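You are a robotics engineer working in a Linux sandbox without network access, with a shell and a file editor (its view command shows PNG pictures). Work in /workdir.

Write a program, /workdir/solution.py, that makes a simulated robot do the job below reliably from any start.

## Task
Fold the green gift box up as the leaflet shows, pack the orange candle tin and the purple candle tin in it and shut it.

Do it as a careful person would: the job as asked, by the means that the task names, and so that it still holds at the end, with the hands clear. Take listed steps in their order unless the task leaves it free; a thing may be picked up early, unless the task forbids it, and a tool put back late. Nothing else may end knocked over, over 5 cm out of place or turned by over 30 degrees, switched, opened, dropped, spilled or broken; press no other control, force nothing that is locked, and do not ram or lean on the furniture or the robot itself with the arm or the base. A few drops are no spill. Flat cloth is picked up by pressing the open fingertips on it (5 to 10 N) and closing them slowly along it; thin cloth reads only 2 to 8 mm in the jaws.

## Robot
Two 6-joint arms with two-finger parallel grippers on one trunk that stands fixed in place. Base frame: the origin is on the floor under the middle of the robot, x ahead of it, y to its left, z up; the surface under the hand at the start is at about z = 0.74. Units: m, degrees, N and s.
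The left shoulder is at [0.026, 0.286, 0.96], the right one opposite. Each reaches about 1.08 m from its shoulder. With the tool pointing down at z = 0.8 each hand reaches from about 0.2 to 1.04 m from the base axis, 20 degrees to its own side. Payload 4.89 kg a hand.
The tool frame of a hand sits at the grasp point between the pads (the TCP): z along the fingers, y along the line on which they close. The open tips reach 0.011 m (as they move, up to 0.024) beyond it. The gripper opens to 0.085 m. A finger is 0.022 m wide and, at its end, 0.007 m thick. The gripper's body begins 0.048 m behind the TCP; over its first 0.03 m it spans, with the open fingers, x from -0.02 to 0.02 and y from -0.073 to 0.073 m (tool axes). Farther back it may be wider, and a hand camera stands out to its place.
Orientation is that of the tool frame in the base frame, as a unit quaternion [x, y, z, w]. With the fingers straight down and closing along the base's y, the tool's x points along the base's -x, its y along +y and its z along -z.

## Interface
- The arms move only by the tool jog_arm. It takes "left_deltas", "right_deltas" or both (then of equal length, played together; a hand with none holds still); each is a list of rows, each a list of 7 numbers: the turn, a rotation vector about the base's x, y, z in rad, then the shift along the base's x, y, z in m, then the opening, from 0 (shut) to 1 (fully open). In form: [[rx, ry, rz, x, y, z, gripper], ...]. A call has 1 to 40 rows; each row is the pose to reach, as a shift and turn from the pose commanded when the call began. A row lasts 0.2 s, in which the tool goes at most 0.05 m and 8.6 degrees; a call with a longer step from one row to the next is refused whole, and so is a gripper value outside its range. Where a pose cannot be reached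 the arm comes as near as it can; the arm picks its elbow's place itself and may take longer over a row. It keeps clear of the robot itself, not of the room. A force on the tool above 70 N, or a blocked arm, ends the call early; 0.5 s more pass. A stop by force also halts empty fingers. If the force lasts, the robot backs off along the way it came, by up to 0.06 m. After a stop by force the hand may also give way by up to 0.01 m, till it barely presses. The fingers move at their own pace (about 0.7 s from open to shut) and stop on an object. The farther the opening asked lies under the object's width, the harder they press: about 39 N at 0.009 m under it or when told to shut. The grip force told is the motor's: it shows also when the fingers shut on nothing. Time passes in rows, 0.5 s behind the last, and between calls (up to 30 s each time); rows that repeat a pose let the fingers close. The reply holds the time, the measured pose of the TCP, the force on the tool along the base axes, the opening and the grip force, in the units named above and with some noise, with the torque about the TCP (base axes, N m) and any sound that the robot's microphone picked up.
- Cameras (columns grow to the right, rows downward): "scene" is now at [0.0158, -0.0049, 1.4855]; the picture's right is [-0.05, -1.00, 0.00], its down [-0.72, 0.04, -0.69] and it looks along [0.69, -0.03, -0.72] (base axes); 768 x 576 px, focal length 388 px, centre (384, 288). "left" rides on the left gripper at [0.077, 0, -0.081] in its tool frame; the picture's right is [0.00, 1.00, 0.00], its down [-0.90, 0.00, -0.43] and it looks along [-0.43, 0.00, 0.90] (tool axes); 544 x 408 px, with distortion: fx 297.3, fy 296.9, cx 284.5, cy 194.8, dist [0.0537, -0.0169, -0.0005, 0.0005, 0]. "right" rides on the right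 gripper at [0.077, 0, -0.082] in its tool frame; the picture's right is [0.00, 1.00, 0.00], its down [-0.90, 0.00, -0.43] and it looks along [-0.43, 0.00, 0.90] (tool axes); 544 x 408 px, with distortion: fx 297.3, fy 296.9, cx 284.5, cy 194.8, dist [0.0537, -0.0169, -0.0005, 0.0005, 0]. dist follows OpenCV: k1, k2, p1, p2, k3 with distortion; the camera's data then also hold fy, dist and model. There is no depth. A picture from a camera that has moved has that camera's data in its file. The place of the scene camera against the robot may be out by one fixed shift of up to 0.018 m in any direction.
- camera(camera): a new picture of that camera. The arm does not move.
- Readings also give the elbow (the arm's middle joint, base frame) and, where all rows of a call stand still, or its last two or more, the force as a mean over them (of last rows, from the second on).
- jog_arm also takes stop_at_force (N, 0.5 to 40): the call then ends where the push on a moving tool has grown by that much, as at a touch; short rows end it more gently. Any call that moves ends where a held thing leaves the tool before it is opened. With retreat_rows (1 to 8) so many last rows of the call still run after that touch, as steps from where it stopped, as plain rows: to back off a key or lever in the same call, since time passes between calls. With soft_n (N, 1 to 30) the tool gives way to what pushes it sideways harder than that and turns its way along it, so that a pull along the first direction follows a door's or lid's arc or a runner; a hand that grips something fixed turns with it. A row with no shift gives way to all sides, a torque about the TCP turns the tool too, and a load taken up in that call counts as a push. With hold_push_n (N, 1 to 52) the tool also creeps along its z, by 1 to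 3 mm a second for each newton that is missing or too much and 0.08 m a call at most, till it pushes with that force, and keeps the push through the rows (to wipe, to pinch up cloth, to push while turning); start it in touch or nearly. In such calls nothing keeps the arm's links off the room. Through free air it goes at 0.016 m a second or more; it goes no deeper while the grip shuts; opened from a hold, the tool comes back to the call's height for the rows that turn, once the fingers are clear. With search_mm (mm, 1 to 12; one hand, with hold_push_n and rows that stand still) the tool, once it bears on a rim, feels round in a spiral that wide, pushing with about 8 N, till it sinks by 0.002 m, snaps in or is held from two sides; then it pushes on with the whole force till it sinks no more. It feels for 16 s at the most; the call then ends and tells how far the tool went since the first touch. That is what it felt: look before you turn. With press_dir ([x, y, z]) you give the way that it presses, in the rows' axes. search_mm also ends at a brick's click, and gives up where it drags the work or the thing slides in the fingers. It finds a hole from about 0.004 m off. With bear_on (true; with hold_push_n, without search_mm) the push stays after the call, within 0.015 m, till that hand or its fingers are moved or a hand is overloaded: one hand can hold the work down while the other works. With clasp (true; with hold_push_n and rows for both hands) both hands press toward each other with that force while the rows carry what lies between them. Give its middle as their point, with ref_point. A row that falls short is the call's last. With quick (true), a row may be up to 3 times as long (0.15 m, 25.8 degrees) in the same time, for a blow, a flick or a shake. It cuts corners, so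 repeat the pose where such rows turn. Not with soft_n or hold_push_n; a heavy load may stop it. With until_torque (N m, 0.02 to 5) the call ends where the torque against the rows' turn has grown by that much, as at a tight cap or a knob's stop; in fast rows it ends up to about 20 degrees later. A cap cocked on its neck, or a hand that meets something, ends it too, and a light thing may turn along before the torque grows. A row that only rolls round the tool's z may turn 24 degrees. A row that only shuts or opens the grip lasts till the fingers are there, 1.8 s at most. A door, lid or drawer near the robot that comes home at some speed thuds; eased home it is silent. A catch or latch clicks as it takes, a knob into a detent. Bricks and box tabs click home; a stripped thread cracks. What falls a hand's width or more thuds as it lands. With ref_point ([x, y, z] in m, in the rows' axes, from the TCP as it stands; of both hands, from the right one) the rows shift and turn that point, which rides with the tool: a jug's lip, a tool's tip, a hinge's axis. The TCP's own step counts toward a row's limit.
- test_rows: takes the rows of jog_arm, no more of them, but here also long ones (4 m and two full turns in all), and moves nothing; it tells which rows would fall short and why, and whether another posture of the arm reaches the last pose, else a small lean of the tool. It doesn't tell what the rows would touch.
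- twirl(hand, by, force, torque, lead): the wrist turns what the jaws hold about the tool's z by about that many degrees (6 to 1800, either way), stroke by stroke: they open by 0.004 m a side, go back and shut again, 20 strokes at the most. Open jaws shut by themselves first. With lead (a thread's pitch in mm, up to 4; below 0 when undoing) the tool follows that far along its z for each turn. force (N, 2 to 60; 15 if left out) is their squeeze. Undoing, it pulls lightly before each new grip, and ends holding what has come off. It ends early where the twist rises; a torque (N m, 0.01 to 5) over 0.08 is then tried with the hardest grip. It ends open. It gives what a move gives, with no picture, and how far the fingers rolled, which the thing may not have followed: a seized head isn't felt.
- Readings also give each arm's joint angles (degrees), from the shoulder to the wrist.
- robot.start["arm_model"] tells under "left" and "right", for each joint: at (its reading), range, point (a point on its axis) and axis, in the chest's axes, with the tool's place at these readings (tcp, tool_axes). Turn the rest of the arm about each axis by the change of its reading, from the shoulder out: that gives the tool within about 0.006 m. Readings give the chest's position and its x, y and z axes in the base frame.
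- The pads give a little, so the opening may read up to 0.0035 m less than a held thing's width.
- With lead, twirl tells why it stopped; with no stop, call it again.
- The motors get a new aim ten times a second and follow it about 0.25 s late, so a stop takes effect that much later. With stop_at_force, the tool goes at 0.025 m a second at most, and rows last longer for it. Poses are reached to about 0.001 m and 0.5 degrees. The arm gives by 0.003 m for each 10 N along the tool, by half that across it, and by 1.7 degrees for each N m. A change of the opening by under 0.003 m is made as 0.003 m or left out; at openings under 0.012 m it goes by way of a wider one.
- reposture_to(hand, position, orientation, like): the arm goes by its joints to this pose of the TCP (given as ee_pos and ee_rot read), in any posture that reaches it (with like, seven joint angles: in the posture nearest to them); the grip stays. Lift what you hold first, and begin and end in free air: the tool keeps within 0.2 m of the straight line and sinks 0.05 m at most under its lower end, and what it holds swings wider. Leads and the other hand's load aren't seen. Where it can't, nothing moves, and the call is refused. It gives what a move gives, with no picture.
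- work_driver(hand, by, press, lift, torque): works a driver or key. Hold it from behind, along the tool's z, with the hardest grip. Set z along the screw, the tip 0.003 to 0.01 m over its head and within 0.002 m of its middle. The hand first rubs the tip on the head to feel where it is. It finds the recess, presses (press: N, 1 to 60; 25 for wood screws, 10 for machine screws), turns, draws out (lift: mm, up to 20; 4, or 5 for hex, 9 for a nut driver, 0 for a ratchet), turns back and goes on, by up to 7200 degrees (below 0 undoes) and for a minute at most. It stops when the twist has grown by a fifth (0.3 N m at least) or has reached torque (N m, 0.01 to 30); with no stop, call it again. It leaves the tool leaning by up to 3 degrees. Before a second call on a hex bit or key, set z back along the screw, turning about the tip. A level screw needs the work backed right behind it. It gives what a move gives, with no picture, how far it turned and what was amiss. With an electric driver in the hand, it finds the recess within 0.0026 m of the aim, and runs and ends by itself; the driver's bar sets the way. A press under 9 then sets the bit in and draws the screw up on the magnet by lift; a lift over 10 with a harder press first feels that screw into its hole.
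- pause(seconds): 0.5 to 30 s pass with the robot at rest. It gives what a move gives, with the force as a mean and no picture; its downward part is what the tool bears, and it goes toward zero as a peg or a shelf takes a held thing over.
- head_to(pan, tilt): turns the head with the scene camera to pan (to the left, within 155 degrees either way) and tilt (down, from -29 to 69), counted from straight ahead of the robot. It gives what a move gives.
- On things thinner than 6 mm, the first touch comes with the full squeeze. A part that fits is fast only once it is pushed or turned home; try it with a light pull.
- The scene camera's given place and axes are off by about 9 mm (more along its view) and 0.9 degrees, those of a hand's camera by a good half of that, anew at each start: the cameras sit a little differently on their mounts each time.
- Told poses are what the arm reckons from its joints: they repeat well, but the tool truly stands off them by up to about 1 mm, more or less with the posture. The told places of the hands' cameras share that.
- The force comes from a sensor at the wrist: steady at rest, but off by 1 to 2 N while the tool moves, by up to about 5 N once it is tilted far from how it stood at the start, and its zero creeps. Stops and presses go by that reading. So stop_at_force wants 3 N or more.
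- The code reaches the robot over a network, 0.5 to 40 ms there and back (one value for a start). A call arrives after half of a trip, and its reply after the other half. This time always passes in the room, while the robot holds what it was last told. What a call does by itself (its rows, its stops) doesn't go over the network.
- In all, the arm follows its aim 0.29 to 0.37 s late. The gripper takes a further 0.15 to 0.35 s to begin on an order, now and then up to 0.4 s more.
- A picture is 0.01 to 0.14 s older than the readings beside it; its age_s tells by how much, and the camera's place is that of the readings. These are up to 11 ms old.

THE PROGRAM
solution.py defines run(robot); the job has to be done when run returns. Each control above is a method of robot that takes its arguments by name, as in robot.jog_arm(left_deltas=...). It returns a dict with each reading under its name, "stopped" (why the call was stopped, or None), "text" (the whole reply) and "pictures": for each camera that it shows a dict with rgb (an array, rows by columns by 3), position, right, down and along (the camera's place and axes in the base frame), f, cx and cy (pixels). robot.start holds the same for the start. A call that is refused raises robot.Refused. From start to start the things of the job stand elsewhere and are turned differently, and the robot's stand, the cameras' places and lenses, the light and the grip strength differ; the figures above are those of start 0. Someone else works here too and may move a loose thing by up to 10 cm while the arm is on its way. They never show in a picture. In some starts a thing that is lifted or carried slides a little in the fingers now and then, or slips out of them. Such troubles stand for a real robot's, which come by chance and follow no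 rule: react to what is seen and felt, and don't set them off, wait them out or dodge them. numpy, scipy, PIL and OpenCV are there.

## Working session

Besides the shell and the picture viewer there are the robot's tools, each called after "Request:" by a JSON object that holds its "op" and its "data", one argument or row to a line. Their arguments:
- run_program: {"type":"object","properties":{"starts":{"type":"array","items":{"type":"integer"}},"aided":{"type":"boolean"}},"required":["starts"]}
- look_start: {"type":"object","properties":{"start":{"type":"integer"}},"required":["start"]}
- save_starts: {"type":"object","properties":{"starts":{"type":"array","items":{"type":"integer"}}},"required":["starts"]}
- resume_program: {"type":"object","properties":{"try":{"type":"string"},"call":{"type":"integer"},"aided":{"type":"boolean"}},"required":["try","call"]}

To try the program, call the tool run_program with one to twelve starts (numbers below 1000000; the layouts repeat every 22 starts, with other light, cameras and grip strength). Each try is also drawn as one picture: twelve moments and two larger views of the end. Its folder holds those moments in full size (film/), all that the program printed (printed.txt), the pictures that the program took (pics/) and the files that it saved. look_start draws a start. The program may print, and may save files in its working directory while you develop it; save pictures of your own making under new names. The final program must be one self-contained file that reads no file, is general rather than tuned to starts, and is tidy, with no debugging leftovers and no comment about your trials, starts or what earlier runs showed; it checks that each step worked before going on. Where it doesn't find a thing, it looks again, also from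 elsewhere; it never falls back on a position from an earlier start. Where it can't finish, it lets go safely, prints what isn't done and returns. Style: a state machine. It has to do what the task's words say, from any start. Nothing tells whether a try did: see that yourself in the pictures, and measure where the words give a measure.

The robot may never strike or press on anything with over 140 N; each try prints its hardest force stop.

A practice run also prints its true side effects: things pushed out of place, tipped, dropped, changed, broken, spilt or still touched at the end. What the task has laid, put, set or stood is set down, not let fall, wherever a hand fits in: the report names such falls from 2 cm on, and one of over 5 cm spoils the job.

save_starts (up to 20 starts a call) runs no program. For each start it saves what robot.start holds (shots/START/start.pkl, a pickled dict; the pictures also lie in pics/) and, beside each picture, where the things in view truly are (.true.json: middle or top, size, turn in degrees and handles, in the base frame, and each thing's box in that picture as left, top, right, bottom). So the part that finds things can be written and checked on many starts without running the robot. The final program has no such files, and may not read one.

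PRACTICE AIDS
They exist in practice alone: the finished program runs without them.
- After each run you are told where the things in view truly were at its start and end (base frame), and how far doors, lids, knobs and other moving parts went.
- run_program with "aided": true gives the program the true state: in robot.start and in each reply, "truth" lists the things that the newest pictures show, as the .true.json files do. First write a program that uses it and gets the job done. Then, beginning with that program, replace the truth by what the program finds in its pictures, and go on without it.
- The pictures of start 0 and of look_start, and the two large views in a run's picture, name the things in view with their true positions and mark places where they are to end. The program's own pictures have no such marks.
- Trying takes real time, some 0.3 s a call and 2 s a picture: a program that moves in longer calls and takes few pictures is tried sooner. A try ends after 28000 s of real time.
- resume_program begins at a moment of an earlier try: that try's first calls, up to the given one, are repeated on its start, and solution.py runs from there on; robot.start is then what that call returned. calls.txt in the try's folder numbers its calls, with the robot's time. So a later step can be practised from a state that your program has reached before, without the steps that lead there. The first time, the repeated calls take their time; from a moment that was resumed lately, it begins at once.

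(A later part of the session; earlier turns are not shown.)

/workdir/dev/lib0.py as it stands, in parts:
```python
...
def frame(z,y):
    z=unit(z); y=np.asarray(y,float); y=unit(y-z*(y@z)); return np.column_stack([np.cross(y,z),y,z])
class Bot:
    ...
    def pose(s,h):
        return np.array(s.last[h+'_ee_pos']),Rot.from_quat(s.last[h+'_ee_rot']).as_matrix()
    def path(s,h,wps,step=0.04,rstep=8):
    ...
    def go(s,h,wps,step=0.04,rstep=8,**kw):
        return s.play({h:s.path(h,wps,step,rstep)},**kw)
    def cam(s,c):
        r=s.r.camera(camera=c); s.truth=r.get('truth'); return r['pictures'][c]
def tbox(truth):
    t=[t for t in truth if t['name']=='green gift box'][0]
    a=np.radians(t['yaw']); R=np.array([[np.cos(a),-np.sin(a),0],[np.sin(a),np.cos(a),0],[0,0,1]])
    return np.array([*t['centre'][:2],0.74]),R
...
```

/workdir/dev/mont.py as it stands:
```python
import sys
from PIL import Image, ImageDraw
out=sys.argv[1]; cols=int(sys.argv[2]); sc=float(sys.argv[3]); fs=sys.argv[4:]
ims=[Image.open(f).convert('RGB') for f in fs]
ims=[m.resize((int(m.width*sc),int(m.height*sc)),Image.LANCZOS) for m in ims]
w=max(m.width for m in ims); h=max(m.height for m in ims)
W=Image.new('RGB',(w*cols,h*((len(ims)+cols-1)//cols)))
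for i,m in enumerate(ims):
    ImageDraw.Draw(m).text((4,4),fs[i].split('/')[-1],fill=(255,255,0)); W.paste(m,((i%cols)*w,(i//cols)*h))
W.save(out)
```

View /workdir/pics/m1.png

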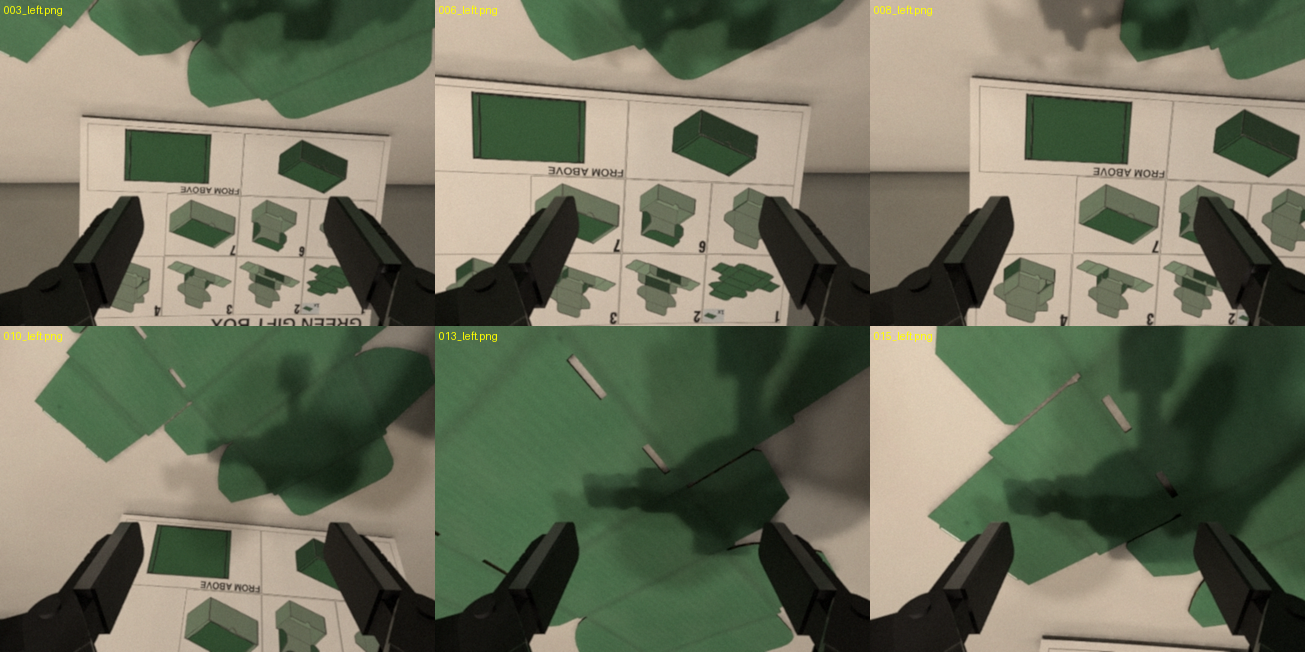

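```bash
cd /workdir; cat runs/016_start10/printed.txt | cut -c1-220 | head -60; cat runs/015_start10/printed.txt | cut -c1-220 | head -60; cat dev/e5.py; cat dev/e7.py
```

```text
to 120 r [ 34.9 -21.3  58.9] F [ 0.5 -0.1  1.8] w 0.0029 | BW=1 FW=118 [([0.676, -0.038, 0.742], -88.0, 1)]
  T 0.17 0.04 rest 60.1 a0 62.60000000000001
to 120 r [ 35.2 -21.2  58.8] F [ 1.4 -0.2  2.4] w 0.0029 | FW=120 [([0.674, -0.039, 0.742], -88.0, 0)]
  T 0.27821140250375614 0.2905213297695878
  T 0.28 -0.07 rest 62.6 a0 62.60000000000001
to 120 r [ 35.4 -21.2  58.6] F [ 0.9 -0.4  2.1] w 0.0029 | FW=120 [([0.675, -0.038, 0.742], -88.0, 0)]
to 120 r [ 35.4 -21.8  58.8] F [ 1.1 -0.7  3.1] w 0.0029 | FW=120 [([0.674, -0.038, 0.741], -88.0, 0)]
to 120 r [ 35.3 -21.5  59. ] F [-0.1 -0.6  3.1] w 0.0029 | FW=120 [([0.674, -0.038, 0.741], -88.0, 0)]
  T 0.14 0.16 rest 62.5 a0 62.60000000000001
to 135 r [35.3 -7.5 48. ] F [0.5 0.3 1.8] w 0.0029 | FW=135 [([0.676, -0.038, 0.742], -88.0, 0)]
  T 0.16 0.12 rest 70.8 a0 70.92500000000001
to 148 r [35.3  0.6 42.3] F [-0.5  2.7  8.7] w 0.0036 | FW=141 LFE=-6 RFE=-6 [([0.679, -0.037, 0.742], -88.0, 0)]
  T 0.73 -0.10 rest 72.8 a0 78.14
to 155 r [36.2 -1.9 44. ] F [-1.   4.2 10.2] w 0.0036 | FW=142 LFE=-7 RFE=-7 [([0.674, -0.038, 0.741], -88.0, 0)]
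  T 0.34 0.03 rest 69.8 a0 82.025
arc 50 r [  25.2 -100.1   76.6] F [ 1.1 -7.   3.8] w 0.0 | FW=51 [([0.755, -0.037, 0.741], -88.0, 0)]
arc 62 r [ 25.1 -88.1  84.1] F [ 0.7 -6.7  4.6] w 0.0 | FW=64 [([0.755, -0.037, 0.741], -88.0, 0)]
off r [  34.4 -147.7   99.1] F [-0.5 -0.3  0.4] w 0.068 | FW=28 [([0.755, -0.037, 0.741], -88.0, 0)]
in r [  35.  -101.6   42.4] F [-1.3 -0.2 -0.9] w 0.0599 | FW=28 [([0.755, -0.037, 0.741], -88.0, 0)]
shut r [  35.  -102.3   42. ] F [-1.6 -3.4 -0.6] w 0.0029 | FW=40 [([0.755, -0.037, 0.741], -88.0, 0)]
[-0.1, 0.04, -0.14] 37.1
moved r [  35.1 -102.2   42.8] F [-2.2  1.1 -0.6] w 0.0029 | FW=39 [([0.675, -0.039, 0.742], -88.0, 1)]
to 70 r [ 35.  -74.7  62.3] F [-0.1  0.1  0.3] w 0.0029 | BW=1 FW=68 [([0.677, -0.04, 0.742], -88.0, 1)]
   T [ 0.3491 -0.0322 -0.01  ]
back r [  35.2 -102.3   42.3] F [-2.   0.5 -0.7] w 0.0029 | FW=40 [([0.676, -0.04, 0.742], -88.0, 0)]
open r [  35.2 -102.3   42.4] F [-1.5  0.6 -0.7] w 0.05 | FW=33 [([0.676, -0.04, 0.742], -88.0, 0)]
to 90 r [ 35.  -52.5  66.2] F [ 0.3 -1.3  1.2] w 0.0029 | FW=89 [([0.677, -0.039, 0.742], -88.0, 0)]
   T [0.2658 0.1608 0.02  ]
back r [ 35.3 -89.9  54.5] F [-1.  -0.4 -0.8] w 0.0029 | FW=54 [([0.677, -0.039, 0.742], -88.0, 0)]
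open r [ 35.4 -90.   54.4] F [-0.6  0.1 -1. ] w 0.05 | FW=44 [([0.678, -0.039, 0.741], -88.0, 0)]
to 110 r [ 34.6 -27.3  68.2] F [-0.1  2.4 14.1] w 0.0029 | FW=109 [([0.679, -0.039, 0.741], -88.0, 0)]
   T [ 0.1622 -0.2258  0.01  ]
back r [ 34.8 -68.7  69.7] F [ 2.9 -2.1 12.4] w 0.0029 | FW=74 [([0.68, -0.039, 0.742], -88.0, 0)]
open r [ 34.6 -69.   69.6] F [-0.1  0.3 -0.8] w 0.05 | FW=55 [([0.685, -0.039, 0.742], -88.0, 0)]
to 125 r [ 35.  -10.6  62.8] F [-0.6  6.3 20.6] w 0.0036 | FW=131 [([0.668, -0.041, 0.742], -88.0, 0)]
   T [-0.2781  0.0597 -0.05  ]
back r [ 35.3 -50.1  78.9] F [ 0.8 -0.8 25.6] w 0.0052 | FW=104 [([0.665, -0.041, 0.742], -88.0, 0)]
open r [ 35.1 -49.8  80.4] F [ 0.1 -0.   0.1] w 0.05 | FW=67 [([0.683, -0.041, 0.742], -88.0, 0)]
wait r [ 35.1 -49.8  80.4] F [ 0.   0.  -0.4] w 0.05 | FW=67 [([0.683, -0.041, 0.742], -88.0, 0)]
to 140 r [35.1 -2.2 50.7] F [-0.7  1.2 22.6] w 0.0032 | FW=143 LFE=-11 RFE=-11 [([0.663, -0.042, 0.741], -88.0, 0)]
   T [-0.2795  0.0198 -0.11  ]
back r [ 34.7 -32.3  72.4] F [ 0.6  4.2 19.2] w 0.0052 | FW=122 LFE=-1 RFE=-1 [([0.659, -0.042, 0.742], -88.0, 0)]
open r [ 34.9 -32.5  75.8] F [ 1.2 -0.7  0.5] w 0.05 | FW=84 LFE=-1 RFE=-1 [([0.677, -0.042, 0.742], -88.0, 0)]
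def run(robot):
    b=Bot(robot); c,B=tbox(robot.start['truth'])
    W=lambda u,v,z: c+B@np.array([u,v,z])/1000
    O=lambda z,y: B@frame(z,y)
    t=np.radians(40)
    RR=O([0,np.sin(t),-np.cos(t)],[0,1,0])
    e=RR@np.array([0,0.008,0.0237])
    U=50
    def P(a,r):
        a=np.radians(a); return (W(U,-54-r*np.cos(a)-1.5*np.sin(a),1.5+r*np.sin(a)-1.5*np.cos(a))-e,RR,0)
    b.go('right',[(W(U,-140,60)-e,RR,0),(W(U,-135,11.5)-e,RR,0),(W(U,-114,11.5)-e,RR,0)]); rep(b,'right','under',c,B)
    b.play({'right':[P(a,r) for a,r in ((14,60),(18,58),(24,56),(30,55),(40,55))]}); rep(b,'right','40',c,B)
    a0=40
    for a1 in (60,80,100,115,115,130,145):
        b.play({'right':[P(a,55) for a in np.linspace(a0,a1,9)[1:]]+[P(a1,55)]*3}); rep(b,'right','to %d'%a1,c,B)
        a0=a1-42
        b.play({'right':[P(a,55) for a in np.linspace(a1,a0,7)[1:]]+[P(a0,55)]*2}); rep(b,'right','back',c,B)
        if a1==115:
            b.last=robot.pause(seconds=20); rep(b,'right','wait',c,B)
            b.cam('scene')
    b.last=robot.pause(seconds=20); rep(b,'right','wait',c,B)
def run(robot):
    b=Bot(robot); c,B=tbox(robot.start['truth'])
    W=lambda u,v,z: c+B@np.array([u,v,z])/1000
    O=lambda z,y: B@frame(z,y)
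    L=66.5; RR=O([0,0,-1],[0,1,0])
    for a0,a1 in ((37,50),(50,62)):
        p0=b.cmd['right'][0]
        f=lambda a: B@np.array([0,-L*np.cos(np.radians(a)),L*np.sin(np.radians(a))])/1000
        d=-unit(f((a0+a1)/2))
        b.play({'right':[(p0+f(a)-f(a0),RR,0) for a in np.linspace(a0,a1,5)[1:]]},hold_push_n=9,press_dir=list(d),bear_on=True); rep(b,'right','arc %d'%a1,c,B)
    b.go('right',[(b.cmd['right'][0]+B@[0,-0.01,0.02],RR,0),(W(35,-150,100),RR,0.8)]); rep(b,'right','off',c,B)
    c,B=tbox(b.last['truth'])
    U=35
    def P(a,r,w):
        a=np.radians(a); d=np.array([0,-np.cos(a),np.sin(a)])
        return (W(*(np.array([U,-54,1.5])+d*(r+23.7))),O(-d,[0,np.sin(a),np.cos(a)]),w/85)
    b.go('right',[P(40,85,60)]); b.go('right',[P(40,42,60)],step=0.01); rep(b,'right','in',c,B)
    b.play({'right':[P(40,42,0)]*7}); rep(b,'right','shut',c,B); print(b.last['right_ft_torque'],b.last['right_gripper_force'])
    p,R=b.cmd['left']
    b.play({'left':b.path('left',[(p+[0,0,0.03],R),(W(-200,0,200),R)])})
    c=c+B@[0,-0.08,0]
    b.go('right',[P(40,42,0)],step=0.02); rep(b,'right','moved',c,B)
    a0=40
    for a1 in (70,90,110,125,140):
        b.go('right',[P(a,42,0) for a in np.linspace(a0,a1,12)[1:]]+[P(a1,42,0)]*2); rep(b,'right','to %d'%a1,c,B); print('   T',np.array(b.last['right_ft_torque'])@B)
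        a0=max(40,a1-35)
        b.go('right',[P(a,42,0) for a in np.linspace(a1,a0,6)[1:]]+[P(a0,42,0)]*2); rep(b,'right','back',c,B)
        b.play({'right':[P(a0,42,50)]*7}); rep(b,'right','open',c,B)
        if a1==125:
            b.last=robot.pause(seconds=25); rep(b,'right','wait',c,B)
        b.play({'right':[P(a0,42,0)]*7})
```

```bash
cd /workdir; cat > dev/e9.py <<'E'
def run(robot):
    b=Bot(robot); c,B=tbox(robot.start['truth'])
    W=lambda u,v,z: c+B@np.array([u,v,z])/1000
    t=np.radians(25.5); out=[]
    def view(h,u,v,z,az):
        a=np.radians(az); d=np.array([np.cos(a),np.sin(a),0])   # picture-down direction
        R=frame(-d*np.sin(t)*-1*-1*-1+np.array([0,0,-np.cos(t)]),np.cross([0,0,1],d))
        R=frame(-d*np.sin(t)*-1*-1+np.array([0,0,-np.cos(t)]),np.cross([0,0,1],d))
        if abs((R@[-0.43,0,0.9])[2])<0.97: R=frame(R[:,2],-R[:,1])
        p=W(u,v,z)-R@[0.077,0,-0.081]
        b.go(h,[(p,R,1)]); pic=b.cam(h); out.append((h,pic,b.pose(h),b.truth)); print(h,pic['position'],pic['along'],pic['down'])
    b.go('left',[(np.array([0.5,0.4,1.06]),None,1)])
    for u,v,z,az in((110,0,230,0),(100,-60,200,-30),(90,130,230,0),(60,190,230,20),(0,40,400,0),(100,60,170,-40)): view('right',u,v,z,az)
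    b.go('right',[(np.array([0.5,-0.4,1.06]),frame([0,0,-1],[0,1,0]),1)])
    for u,v,z,az in((-110,0,230,0),(-100,-60,200,30),(-90,130,230,0),(-60,190,230,-20),(0,40,400,0),(-100,60,170,40)): view('left',u,v,z,az)
    pickle.dump(out,open('views.pkl','wb'))
E
python3 - <<'E'
import re
s=open('/workdir/dev/e9.py').read()
s=s.replace("""        R=frame(-d*np.sin(t)*-1*-1*-1+np.array([0,0,-np.cos(t)]),np.cross([0,0,1],d))
        R=frame(-d*np.sin(t)*-1*-1+np.array([0,0,-np.cos(t)]),np.cross([0,0,1],d))
        if abs((R@[-0.43,0,0.9])[2])<0.97: R=frame(R[:,2],-R[:,1])
""","""        R=frame(-d*np.sin(t)+np.array([0,0,-np.cos(t)]),np.cross([0,0,1],d))
""")
open('/workdir/dev/e9.py','w').write(s)
import numpy as np,sys
sys.path.insert(0,'/workdir/dev')
from lib0 import *
t=np.radians(25.5);d=np.array([1,0,0.])
R=frame(-d*np.sin(t)+np.array([0,0,-np.cos(t)]),np.cross([0,0,1],d)); print(R@[-0.43,0,0.9],R@[-0.9,0,-0.43])
R=frame(d*np.sin(t)+np.array([0,0,-np.cos(t)]),-np.cross([0,0,1],d)); print(R@[-0.43,0,0.9],R@[-0.9,0,-0.43])
E
```

```text
[ 0.0007  0.     -0.9974] [0.9974 0.     0.0007]
[-0.0007  0.     -0.9974] [-0.9974  0.      0.0007]
```

```bash
cd /workdir; python3 - <<'E'
s=open('/workdir/dev/e9.py').read()
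s=s.replace("((110,0,230,0),(100,-60,200,-30),(90,130,230,0),(60,190,230,20),(0,40,400,0),(100,60,170,-40))","((110,-60,230,-20),(110,0,240,-90),(90,120,230,-110),(50,190,230,-130),(0,60,400,-120),(90,30,170,-60))")
s=s.replace("((-110,0,230,0),(-100,-60,200,30),(-90,130,230,0),(-60,190,230,-20),(0,40,400,0),(-100,60,170,40))","((-110,-60,230,20),(-110,0,240,90),(-90,120,230,110),(-50,190,230,130),(0,60,400,120),(-90,30,170,60))")
open('/workdir/dev/e9.py','w').write(s)
E
cat dev/lib0.py dev/e9.py > solution.py; python3 - <<'E'
import json,glob,numpy as np,pickle
for i in range(0,40,3):
    st=pickle.load(open(f'/workdir/shots/{i}/start.pkl','rb'))
    print(i,st['chest position'],st['head pan, tilt'],np.round(st['left_ee_pos'],2),np.round(st['right_ee_pos'],2))
E
```

```text
0 [-0.0, 0.0, 0.9599] [-2.8, 46.0] [0.54 0.16 1.06] [ 0.64 -0.38  1.07]
3 [-0.0, -0.0001, 0.9601] [14.9, 36.3] [0.49 0.28 1.07] [ 0.55 -0.1   1.06]
6 [-0.0001, -0.0001, 0.96] [0.2, 45.5] [0.53 0.18 1.  ] [ 0.6  -0.22  1.02]
9 [0.0, 0.0001, 0.96] [-0.6, 32.9] [0.55 0.35 0.98] [ 0.41 -0.57  1.13]
12 [0.0, -0.0, 0.96] [-12.7, 38.2] [0.39 0.61 1.02] [ 0.67 -0.28  0.97]
15 [0.0, -0.0001, 0.96] [5.4, 45.2] [0.61 0.37 0.98] [ 0.66 -0.31  0.98]
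18 [0.0, 0.0001, 0.9599] [0.5, 45.3] [0.51 0.24 1.05] [ 0.59 -0.15  1.03]
21 [-0.0001, -0.0001, 0.96] [3.5, 44.8] [0.62 0.45 1.05] [ 0.54 -0.13  1.03]
24 [-0.0, -0.0001, 0.9599] [9.6, 45.5] [0.63 0.37 1.04] [ 0.55 -0.09  1.01]
27 [-0.0, -0.0002, 0.9599] [0.5, 43.8] [0.68 0.16 0.98] [ 0.62 -0.42  1.08]
30 [-0.0, -0.0, 0.9599] [4.8, 43.3] [0.55 0.27 1.  ] [ 0.54 -0.17  1.06]
33 [-0.0, -0.0002, 0.9599] [11.7, 41.9] [0.35 0.69 1.01] [ 0.64 -0.15  1.  ]
36 [-0.0001, -0.0, 0.96] [2.0, 44.2] [0.64 0.28 1.07] [ 0.62 -0.26  1.02]
39 [0.0002, -0.0002, 0.9599] [-3.8, 43.7] [0.62 0.26 1.04] [ 0.61 -0.29  1.06]
```

Request:
{"op": "run_program", "data": {
  "starts": [10],
  "aided": true
}}

```text
start 10: the program ran to its end; ended at 34 s after 26 calls; force stops 0; side effects: none; picture: runs/017_start10/film.png
truly, at the start (base frame, m): green gift box middle [0.75, -0.037, 0.741], turned -88.0 degrees; candle tin middle [0.921, 0.158, 0.751], turned 178.0 degrees; green gift box inside top [0.754, -0.037, 0.743], turned -88.0 degrees; candle tin middle [0.765, -0.329, 0.751], turned -92.0 degrees; green gift box left inner wall middle [0.744, 0.158, 0.741], turned to 0.0 degrees (shut 90.0, open 0.0); green gift box left front ear middle [0.661, 0.069, 0.741], turned to -0.0 degrees (shut 90.0, open 0.0); green gift box left wall top middle [0.745, 0.121, 0.741], turned to 0.0 degrees (shut 90.0, open 0.0); green gift box left outer wall middle [0.746, 0.085, 0.741], turned to -0.0 degrees (shut 90.0, open 0.0); dome nut middle [0.675, -0.655, 0.758], turned -90.0 degrees; green gift box left back ear middle [0.833, 0.074, 0.741], turned to 0.0 degrees (shut 90.0, open 0.0); green gift box front wall middle [0.663, -0.04, 0.741], turned to 0.0 degrees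 (shut 90.0, open 0.0); green gift box back wall middle [0.838, -0.035, 0.741], turned to -0.0 degrees (shut 90.0, open 0.0); green gift box left lid wing middle [0.92, 0.07, 0.741], turned to 0.0 degrees (shut 90.0, open 0.0); new cartridge middle [0.773, -0.635, 0.774], turned -90.0 degrees
truly, at the end (base frame, m): green gift box middle [0.75, -0.037, 0.741], turned -88.0 degrees; candle tin middle [0.921, 0.158, 0.751], turned 178.0 degrees; green gift box inside top [0.754, -0.037, 0.743], turned -88.0 degrees; candle tin middle [0.765, -0.329, 0.751], turned -92.0 degrees; green gift box left back ear middle [0.833, 0.074, 0.741], turned to 0.0 degrees (shut 90.0, open 0.0); green gift box left outer wall middle [0.746, 0.085, 0.741], turned to -0.0 degrees (shut 90.0, open 0.0); green gift box left wall top middle [0.745, 0.121, 0.741], turned to 0.0 degrees (shut 90.0, open 0.0); green gift box left inner wall middle [0.744, 0.158, 0.741], turned to 0.0 degrees (shut 90.0, open 0.0); green gift box back wall middle [0.838, -0.035, 0.741], turned to -0.0 degrees (shut 90.0, open 0.0); green gift box left lid wing middle [0.92, 0.07, 0.741], turned to 0.0 degrees (shut 90.0, open 0.0); green gift box left front ear middle [0.661, 0.069, 0.741], turned to -0.0 degrees (shut 90.0, open 0.0); green gift box lid middle [0.923, -0.032, 0.741], turned to -0.0 degrees (shut 90.0, open 0.0); green gift box front wall middle [0.663, -0.04, 0.741], turned to 0.0 degrees (shut 90.0, open 0.0); green gift box right back ear middle [0.84, -0.143, 0.741], turned to 0.0 degrees (shut 90.0, open 0.0); green gift box tuck flap middle [1.006, -0.029, 0.741], turned to -0.0 degrees (shut 90.0, open 0.0); green gift box right outer wall middle [0.754, -0.159, 0.741], turned to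 -0.0 degrees (shut 90.0, open 0.0)
truly, parts that move: green gift box left inner wall turns from 90 (shut) to 0 (open) degrees: 0 at the start, 0 to 0 on the way, 0 at the end; green gift box left front ear turns from 90 (shut) to 0 (open) degrees: -0 at the start, -0 to -0 on the way, -0 at the end; green gift box left wall top turns from 90 (shut) to 0 (open) degrees: 0 at the start, 0 to 0 on the way, 0 at the end; green gift box left outer wall turns from 90 (shut) to 0 (open) degrees: -0 at the start, -0 to -0 on the way, -0 at the end; green gift box left back ear turns from 90 (shut) to 0 (open) degrees: 0 at the start, 0 to 0 on the way, 0 at the end; green gift box front wall turns from 90 (shut) to 0 (open) degrees: 0 at the start, 0 to 0 on the way, 0 at the end; green gift box back wall turns from 90 (shut) to 0 (open) degrees: -0 at the start, -0 to -0 on the way, -0 at the end; green gift box left lid wing turns from 90 (shut) to 0 (open) degrees: 0 at the start, 0 to 0 on the way, 0 at the end
right [ 0.695  -0.1499  0.9703] [ 0.0003 -0.001  -1.    ] [ 0.9391 -0.3436  0.0006]
right [ 0.7548 -0.1474  0.9803] [-0.0007  0.0039 -1.    ] [ 0.0018 -1.     -0.0039]
right [ 0.8743 -0.1226  0.9702] [-0.0021 -0.0029 -1.    ] [-0.343  -0.9394  0.0035]
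right [ 0.9417 -0.0808  0.97  ] [ 0.0017 -0.0034 -1.    ] [-0.6404 -0.7681  0.0015]
right [ 0.8111 -0.0354  1.1399] [-0.0008  0.0042 -1.    ] [-0.5036 -0.8639 -0.0032]
right [ 0.7845 -0.1264  0.9103] [ 0.0003  0.0026 -1.    ] [ 0.5008 -0.8656 -0.0021]
left [0.6864 0.0709 0.9704] [-0.002   0.0017 -1.    ] [ 0.9394  0.3429 -0.0014]
left [0.7464 0.0735 0.9807] [ 0.0005 -0.0002 -1.    ] [ 0.002   1.     -0.0002]
left [0.8667 0.0573 0.9703] [-0.0032  0.0013 -1.    ] [-0.3412  0.94    0.0024]
left [0.9379 0.0199 0.9703] [-0.0012 -0.0018 -1.    ] [-0.6399  0.7684 -0.0006]
left [ 0.8095 -0.0343  1.1406] [ 0.0042  0.0012 -1.    ] [-0.502   0.8648 -0.001 ]
left [0.7767 0.0544 0.9107] [ 0.0023 -0.0026 -1.    ] [ 0.5001  0.866  -0.0012]
```

```bash
cd /workdir; cat > dev/g2.py <<'E'
import pickle,numpy as np,cv2
out=pickle.load(open('runs/017_start10/views.pkl','rb'))
def proj(p,X):
    d=X-p['position']; x=d@p['right']/(d@p['along']); y=d@p['down']/(d@p['along'])
    k1,k2,p1,p2,k3=p['dist']; r=x*x+y*y; g=1+k1*r+k2*r*r
    return p['f']*(x*g+2*p1*x*y+p2*(r+2*x*x))+p['cx'],p['fy']*(y*g+p1*(r+2*y*y)+2*p2*x*y)+p['cy']
a=np.radians(-88.2); B=np.array([[np.cos(a),-np.sin(a),0],[np.sin(a),np.cos(a),0],[0,0,1]]); c=np.array([0.75,-0.037,0.74])
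def rect(p,u0,u1,v0,v1,s):
    u,v=np.meshgrid(np.arange(u0,u1,1/s),np.arange(v1,v0,-1/s))
    X=c+np.stack([u,v,0*u+2.9],-1)@B.T/1000
    x,y=proj(p,X); im=cv2.remap(p['rgb'],x.astype('f4'),y.astype('f4'),cv2.INTER_CUBIC)
    im=(255*(im/255.)**0.6).astype('u1')
    for k in range(int(np.ceil(u0/20))*20,u1,20):
        cv2.line(im,(int((k-u0)*s),0),(int((k-u0)*s),8),(255,0,0),1); cv2.putText(im,str(k),(int((k-u0)*s)+2,20),0,0.35,(255,0,0))
        for j in range(int(np.ceil(v0/20))*20,v1,20): cv2.circle(im,(int((k-u0)*s),int((v1-j)*s)),1,(255,0,0),-1)
    for j in range(int(np.ceil(v0/20))*20,v1,20): cv2.putText(im,str(j),(2,int((v1-j)*s)+4),0,0.35,(255,0,0))
    return im
if __name__=='__main__':
    A=rect(out[1][1],-20,240,-130,130,2.6); Bm=rect(out[3][1],-20,160,40,300,2.6)
    cv2.imwrite('pics/m1.png',np.hstack([A,Bm])[...,::-1])
E
python3 dev/g2.py; python3 dev/mont.py pics/m2.png 4 0.6 runs/017_start10/pics/0{03,05,07,09,11,13,16,24}_*.png
```

```text
Traceback (most recent call last):
  File "/workdir/dev/mont.py", line 4, in <module>
    ims=[Image.open(f).convert('RGB') for f in fs]
         ~~~~~~~~~~^^^
FileNotFoundError: [Errno 2] No such file or directory: 'runs/017_start10/pics/003_*.png'
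```

View /workdir/pics/m1.png

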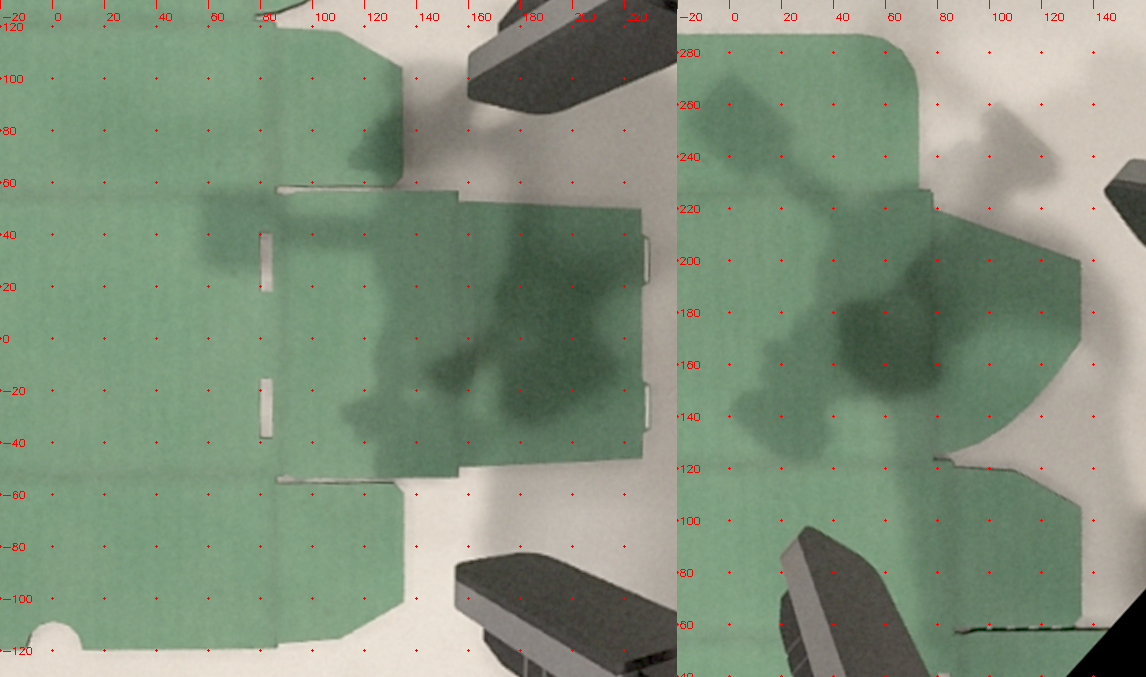

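View /workdir/pics/m2.png

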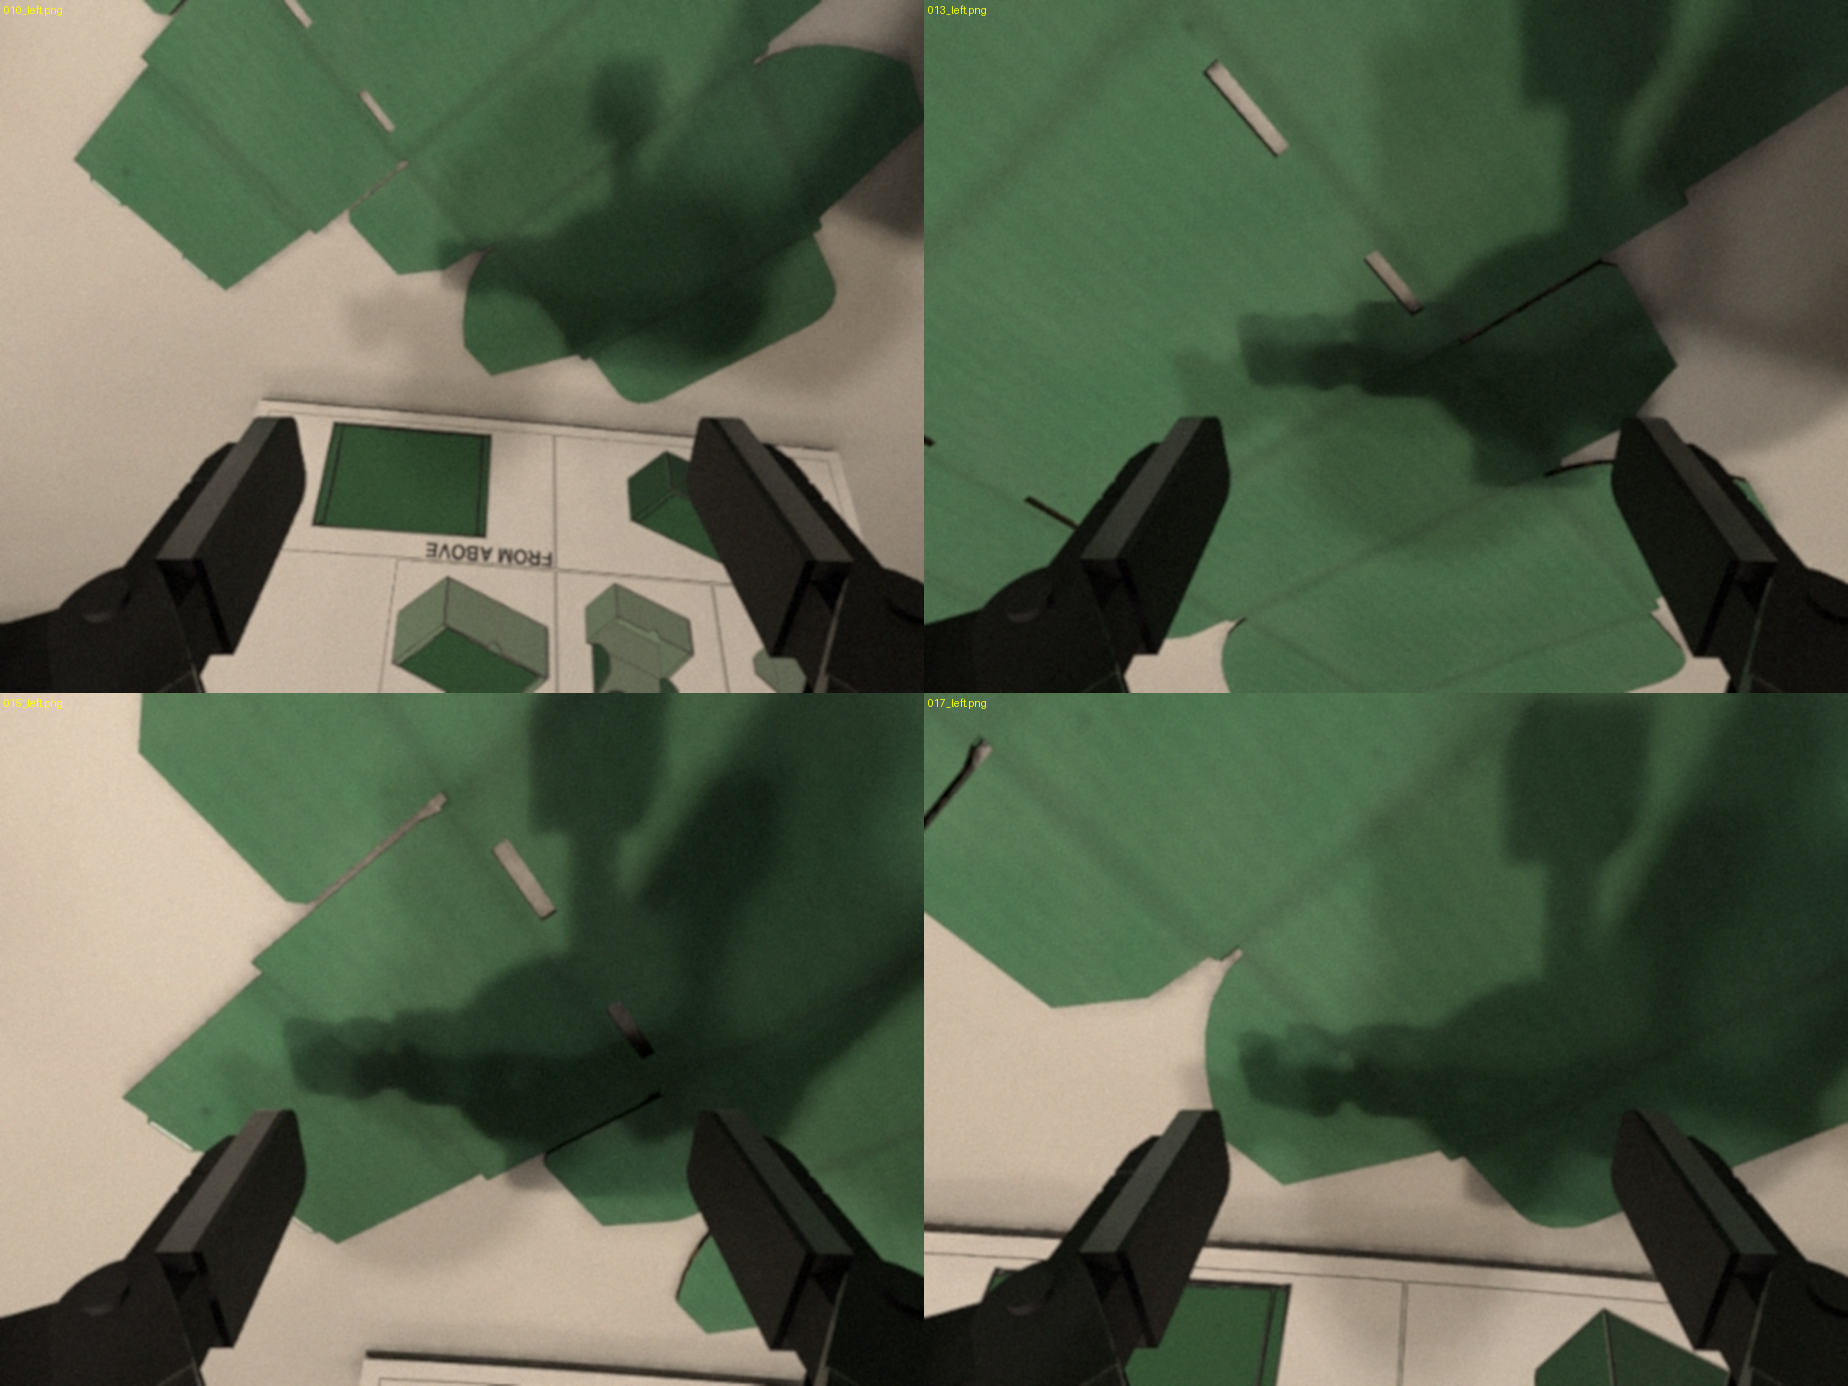

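```bash
cd /workdir; cat > dev/g3.py <<'E'
import pickle,numpy as np,cv2
def proj(p,X):
    d=X-p['position']; x=d@p['right']/(d@p['along']); y=d@p['down']/(d@p['along'])
    return p['f']*x+p['cx'],p['f']*y+p['cy']
ims=[]
for i in range(22):
    st=pickle.load(open(f'shots/{i}/start.pkl','rb')); p=st['pictures']['scene']
    s=0.2
    y,x=np.meshgrid(np.arange(750,-750,-1/s),np.arange(1250,450,-1/s))
    u,v=proj(p,np.stack([x,y,0*x+740],-1)/1000)
    im=cv2.remap(p['rgb'],u.astype('f4'),v.astype('f4'),cv2.INTER_AREA)
    for xx in (580,1040): im[int((1250-xx)*s),::4]=(255,0,0)
    cv2.putText(im,str(i),(3,14),0,0.5,(255,255,0)); ims.append(im)
ims+= [0*ims[0]]*2
cv2.imwrite('pics/m1.png',np.vstack([np.hstack(ims[k:k+4]) for k in range(0,24,4)])[...,::-1])
E
python3 dev/g3.py; python3 -c "
import pickle
for i in (0,1,2):
    st=pickle.load(open(f'/workdir/shots/{i}/start.pkl','rb')); print({k:v for k,v in st['pictures']['scene'].items() if k!='rgb'})
print(st.keys()); print(st['text'][:1500])"
```

```text
{'position': array([ 0.0158, -0.0049,  1.4855]), 'right': array([-0.0488, -0.9988,  0.    ]), 'down': array([-0.7185,  0.0351, -0.6947]), 'along': array([ 0.6938, -0.0339, -0.7193]), 'f': 387.9, 'cx': 384.0, 'cy': 288.0, 'age_s': 0.036}
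{'position': array([0.0149, 0.0097, 1.4847]), 'right': array([ 0.0957, -0.9954,  0.    ]), 'down': array([-0.7213, -0.0694, -0.6891]), 'along': array([ 0.6859,  0.066 , -0.7247]), 'f': 377.1, 'cx': 384.0, 'cy': 288.0, 'age_s': 0.038}
{'position': array([0.0151, 0.0179, 1.4867]), 'right': array([ 0.1746, -0.9846,  0.    ]), 'down': array([-0.7003, -0.1242, -0.7029]), 'along': array([ 0.6921,  0.1228, -0.7113]), 'f': 380.2, 'cx': 384.0, 'cy': 288.0, 'age_s': 0.031}
dict_keys(['stopped', 'text', 'time_s', 'left_ee_pos', 'left_ee_rot', 'left_wrist_force', 'left_ft_torque', 'left_grip_width', 'left_gripper_force', 'left_joint angles', 'left_elbow', 'right_ee_pos', 'right_ee_rot', 'right_wrist_force', 'right_ft_torque', 'right_grip_width', 'right_gripper_force', 'right_joint angles', 'right_elbow', 'chest position', 'chest axes', 'head pan, tilt', 'pictures', 'arm_model'])
time_s: 0.0
left_ee_pos: [0.3574, 0.6626, 0.9734]
left_ee_rot: [0.0, 1.0, 0.001, 0.001]
left_wrist_force: [0.0, 0.0, 0.0]
left_ft_torque: [0.0, 0.0, 0.0]
left_grip_width: 0.0851
left_gripper_force: 0.1
left_joint angles: [-59.7, -13.5, 0.0, 127.3, 113.8, 90.0, -59.6]
left_elbow: [0.0161, 0.331, 1.373]
right_ee_pos: [0.5355, -0.1652, 1.0703]
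right_ee_rot: [0.0, 1.0, 0.001, 0.0]
right_wrist_force: [0.0, 0.0, 0.0]
right_ft_torque: [0.0, 0.0, 0.0]
right_grip_width: 0.0851
right_gripper_force: 0.1
right_joint angles: [13.8, 5.0, 0.0, 95.5, 100.5, 90.0, 13.8]
right_elbow: [0.0939, -0.4039, 1.383]
chest position: [0.0001, -0.0, 0.96]
chest axes: [[1.0, 0.0, 0.0], [0.0, 1.0, 0.0], [0.0, 0.0, 1.0]]
head pan, tilt: [10.1, 45.3]
```

View /workdir/pics/m1.png

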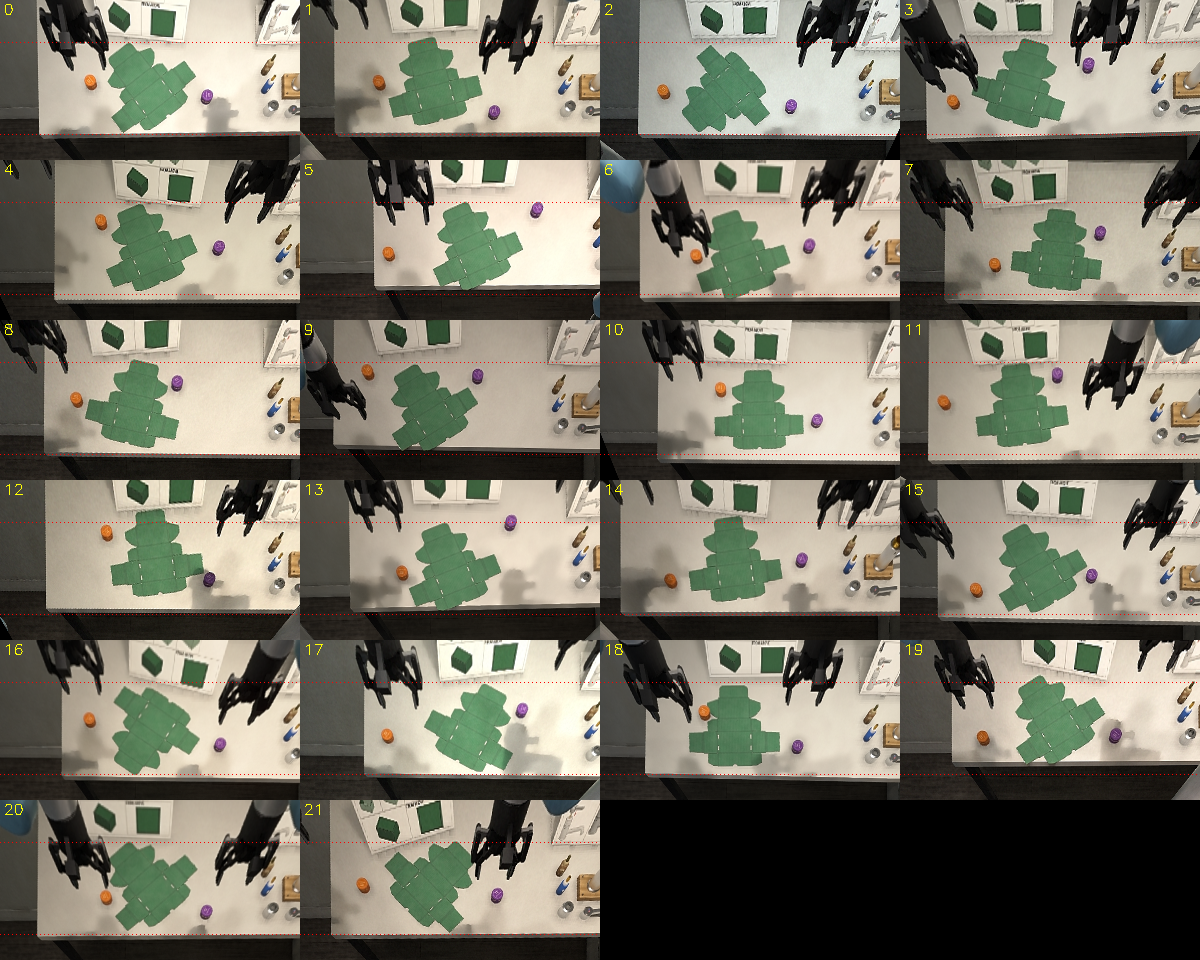

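```bash
cd /workdir; python3 dev/kin.py | head -32; python3 -c "
import pickle
st=pickle.load(open('/workdir/shots/10/start.pkl','rb')); print(st['arm_model']['right']); print({k:v for k,v in st['pictures']['right'].items() if k!='rgb'}, st['right_ee_pos'])"; ls runs/017_start10/film; cat runs/017_start10/calls.txt | head -8 | cut -c1-200
```

```text
left [0.1599 0.0439 1.7768] 
 [[-1.      0.      0.0001]
 [-0.0001 -0.     -1.    ]
 [-0.     -1.      0.    ]] 
 [[ 0.06    0.42    0.9599  0.      0.     -1.    ]
 [ 0.06    0.282   0.9599 -0.      1.      0.    ]
 [ 0.06    0.413   1.3849 -0.      1.     -0.    ]
 [ 0.06    0.413   1.7769  0.     -1.      0.    ]
 [ 0.06    0.2859  1.7769  1.      0.     -0.0001]
 [ 0.16    0.1859  1.7768 -0.0001  1.     -0.    ]]
right [ 0.1601 -0.0439  1.7769] 
 [[-1.     -0.0001  0.0002]
 [ 0.0002  0.      1.    ]
 [-0.0001  1.     -0.    ]] 
 [[ 0.06   -0.42    0.9599  0.      0.      1.    ]
 [ 0.06   -0.282   0.9599  0.0001  1.      0.    ]
 [ 0.06   -0.413   1.3849  0.0001  1.      0.    ]
 [ 0.0601 -0.4129  1.7769 -0.0001 -1.     -0.    ]
 [ 0.0601 -0.286   1.7769 -1.      0.0001  0.    ]
 [ 0.1602 -0.186   1.7769  0.0002  1.     -0.    ]]
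left [0.1601 0.0439 1.7772] 
 [[-1.     -0.     -0.    ]
 [ 0.     -0.0001 -1.    ]
 [ 0.     -1.      0.0001]] 
 [[ 0.0601  0.42    0.9602  0.      0.     -1.    ]
 [ 0.0601  0.282   0.9602 -0.      1.      0.    ]
 [ 0.0601  0.4129  1.3852 -0.      1.     -0.    ]
 [ 0.0601  0.413   1.7772  0.     -1.      0.    ]
 [ 0.0601  0.286   1.7772  1.      0.     -0.0001]
 [ 0.1601  0.1859  1.7772  0.      1.     -0.0001]]
right [ 0.16   -0.0439  1.7772] 
 [[-1.     -0.0001  0.0001]
{'at': [-53.39, -12.34, 0.0, 125.25, 112.9, 89.98, -53.41], 'range': [[-170.0, 170.0], [-95.0, 112.0], [0.0, 0.0], [2.0, 164.0], [-66.0, 273.0], [-170.0, 170.0], [-175.0, 175.0]], 'point': [[0.06, -0.42, 0.0], [0.1708, -0.3377, 0.0], [0.1708, -0.3377, 0.0], [0.0114, -0.3429, 0.4152], [0.2268, -0.6328, 0.2626], [0.3287, -0.557, 0.2626], [0.3884, -0.6373, 0.1626]], 'axis': [[0.0, 0.0, 1.0], [0.8027, 0.5964, 0.0], [0.0, 0.0, 0.0], [0.8027, 0.5964, 0.0], [-0.8027, -0.5964, 0.0], [-0.5964, 0.8027, 0.0001], [0.0002, 0.0003, -1.0]], 'slides': [False, False, False, False, False, False, False], 'tcp': [0.3884, -0.6372, 0.0205], 'tool_axes': [[-1.0, -0.0003, -0.0002], [-0.0003, 1.0, 0.0003], [0.0002, 0.0003, -1.0]]}
{'position': array([ 0.312 , -0.6373,  1.0619]), 'right': array([3.0e-04, 1.0e+00, 1.2e-03]), 'down': array([ 9.025e-01, -8.000e-04,  4.307e-01]), 'along': array([ 0.4307,  0.001 , -0.9025]), 'f': 297.3, 'cx': 284.5, 'cy': 194.8, 'fy': 296.9, 'dist': array([ 0.0537, -0.0169, -0.0005,  0.0005,  0.    ]), 'model': 'radial', 'age_s': 0.047} [0.3883, -0.6372, 0.9806]
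00_0s.png
01_6s.png
02_6s.png
03_13s.png
04_13s.png
05_18s.png
06_18s.png
07_24s.png
08_24s.png
09_31s.png
10_31s.png
11_34s.png
1 1.9 s jog_arm
2 6.4 s jog_arm
3 6.4 s camera
4 9.8 s jog_arm
5 9.8 s camera
6 11.1 s jog_arm
7 11.1 s camera
8 13.2 s jog_arm
```

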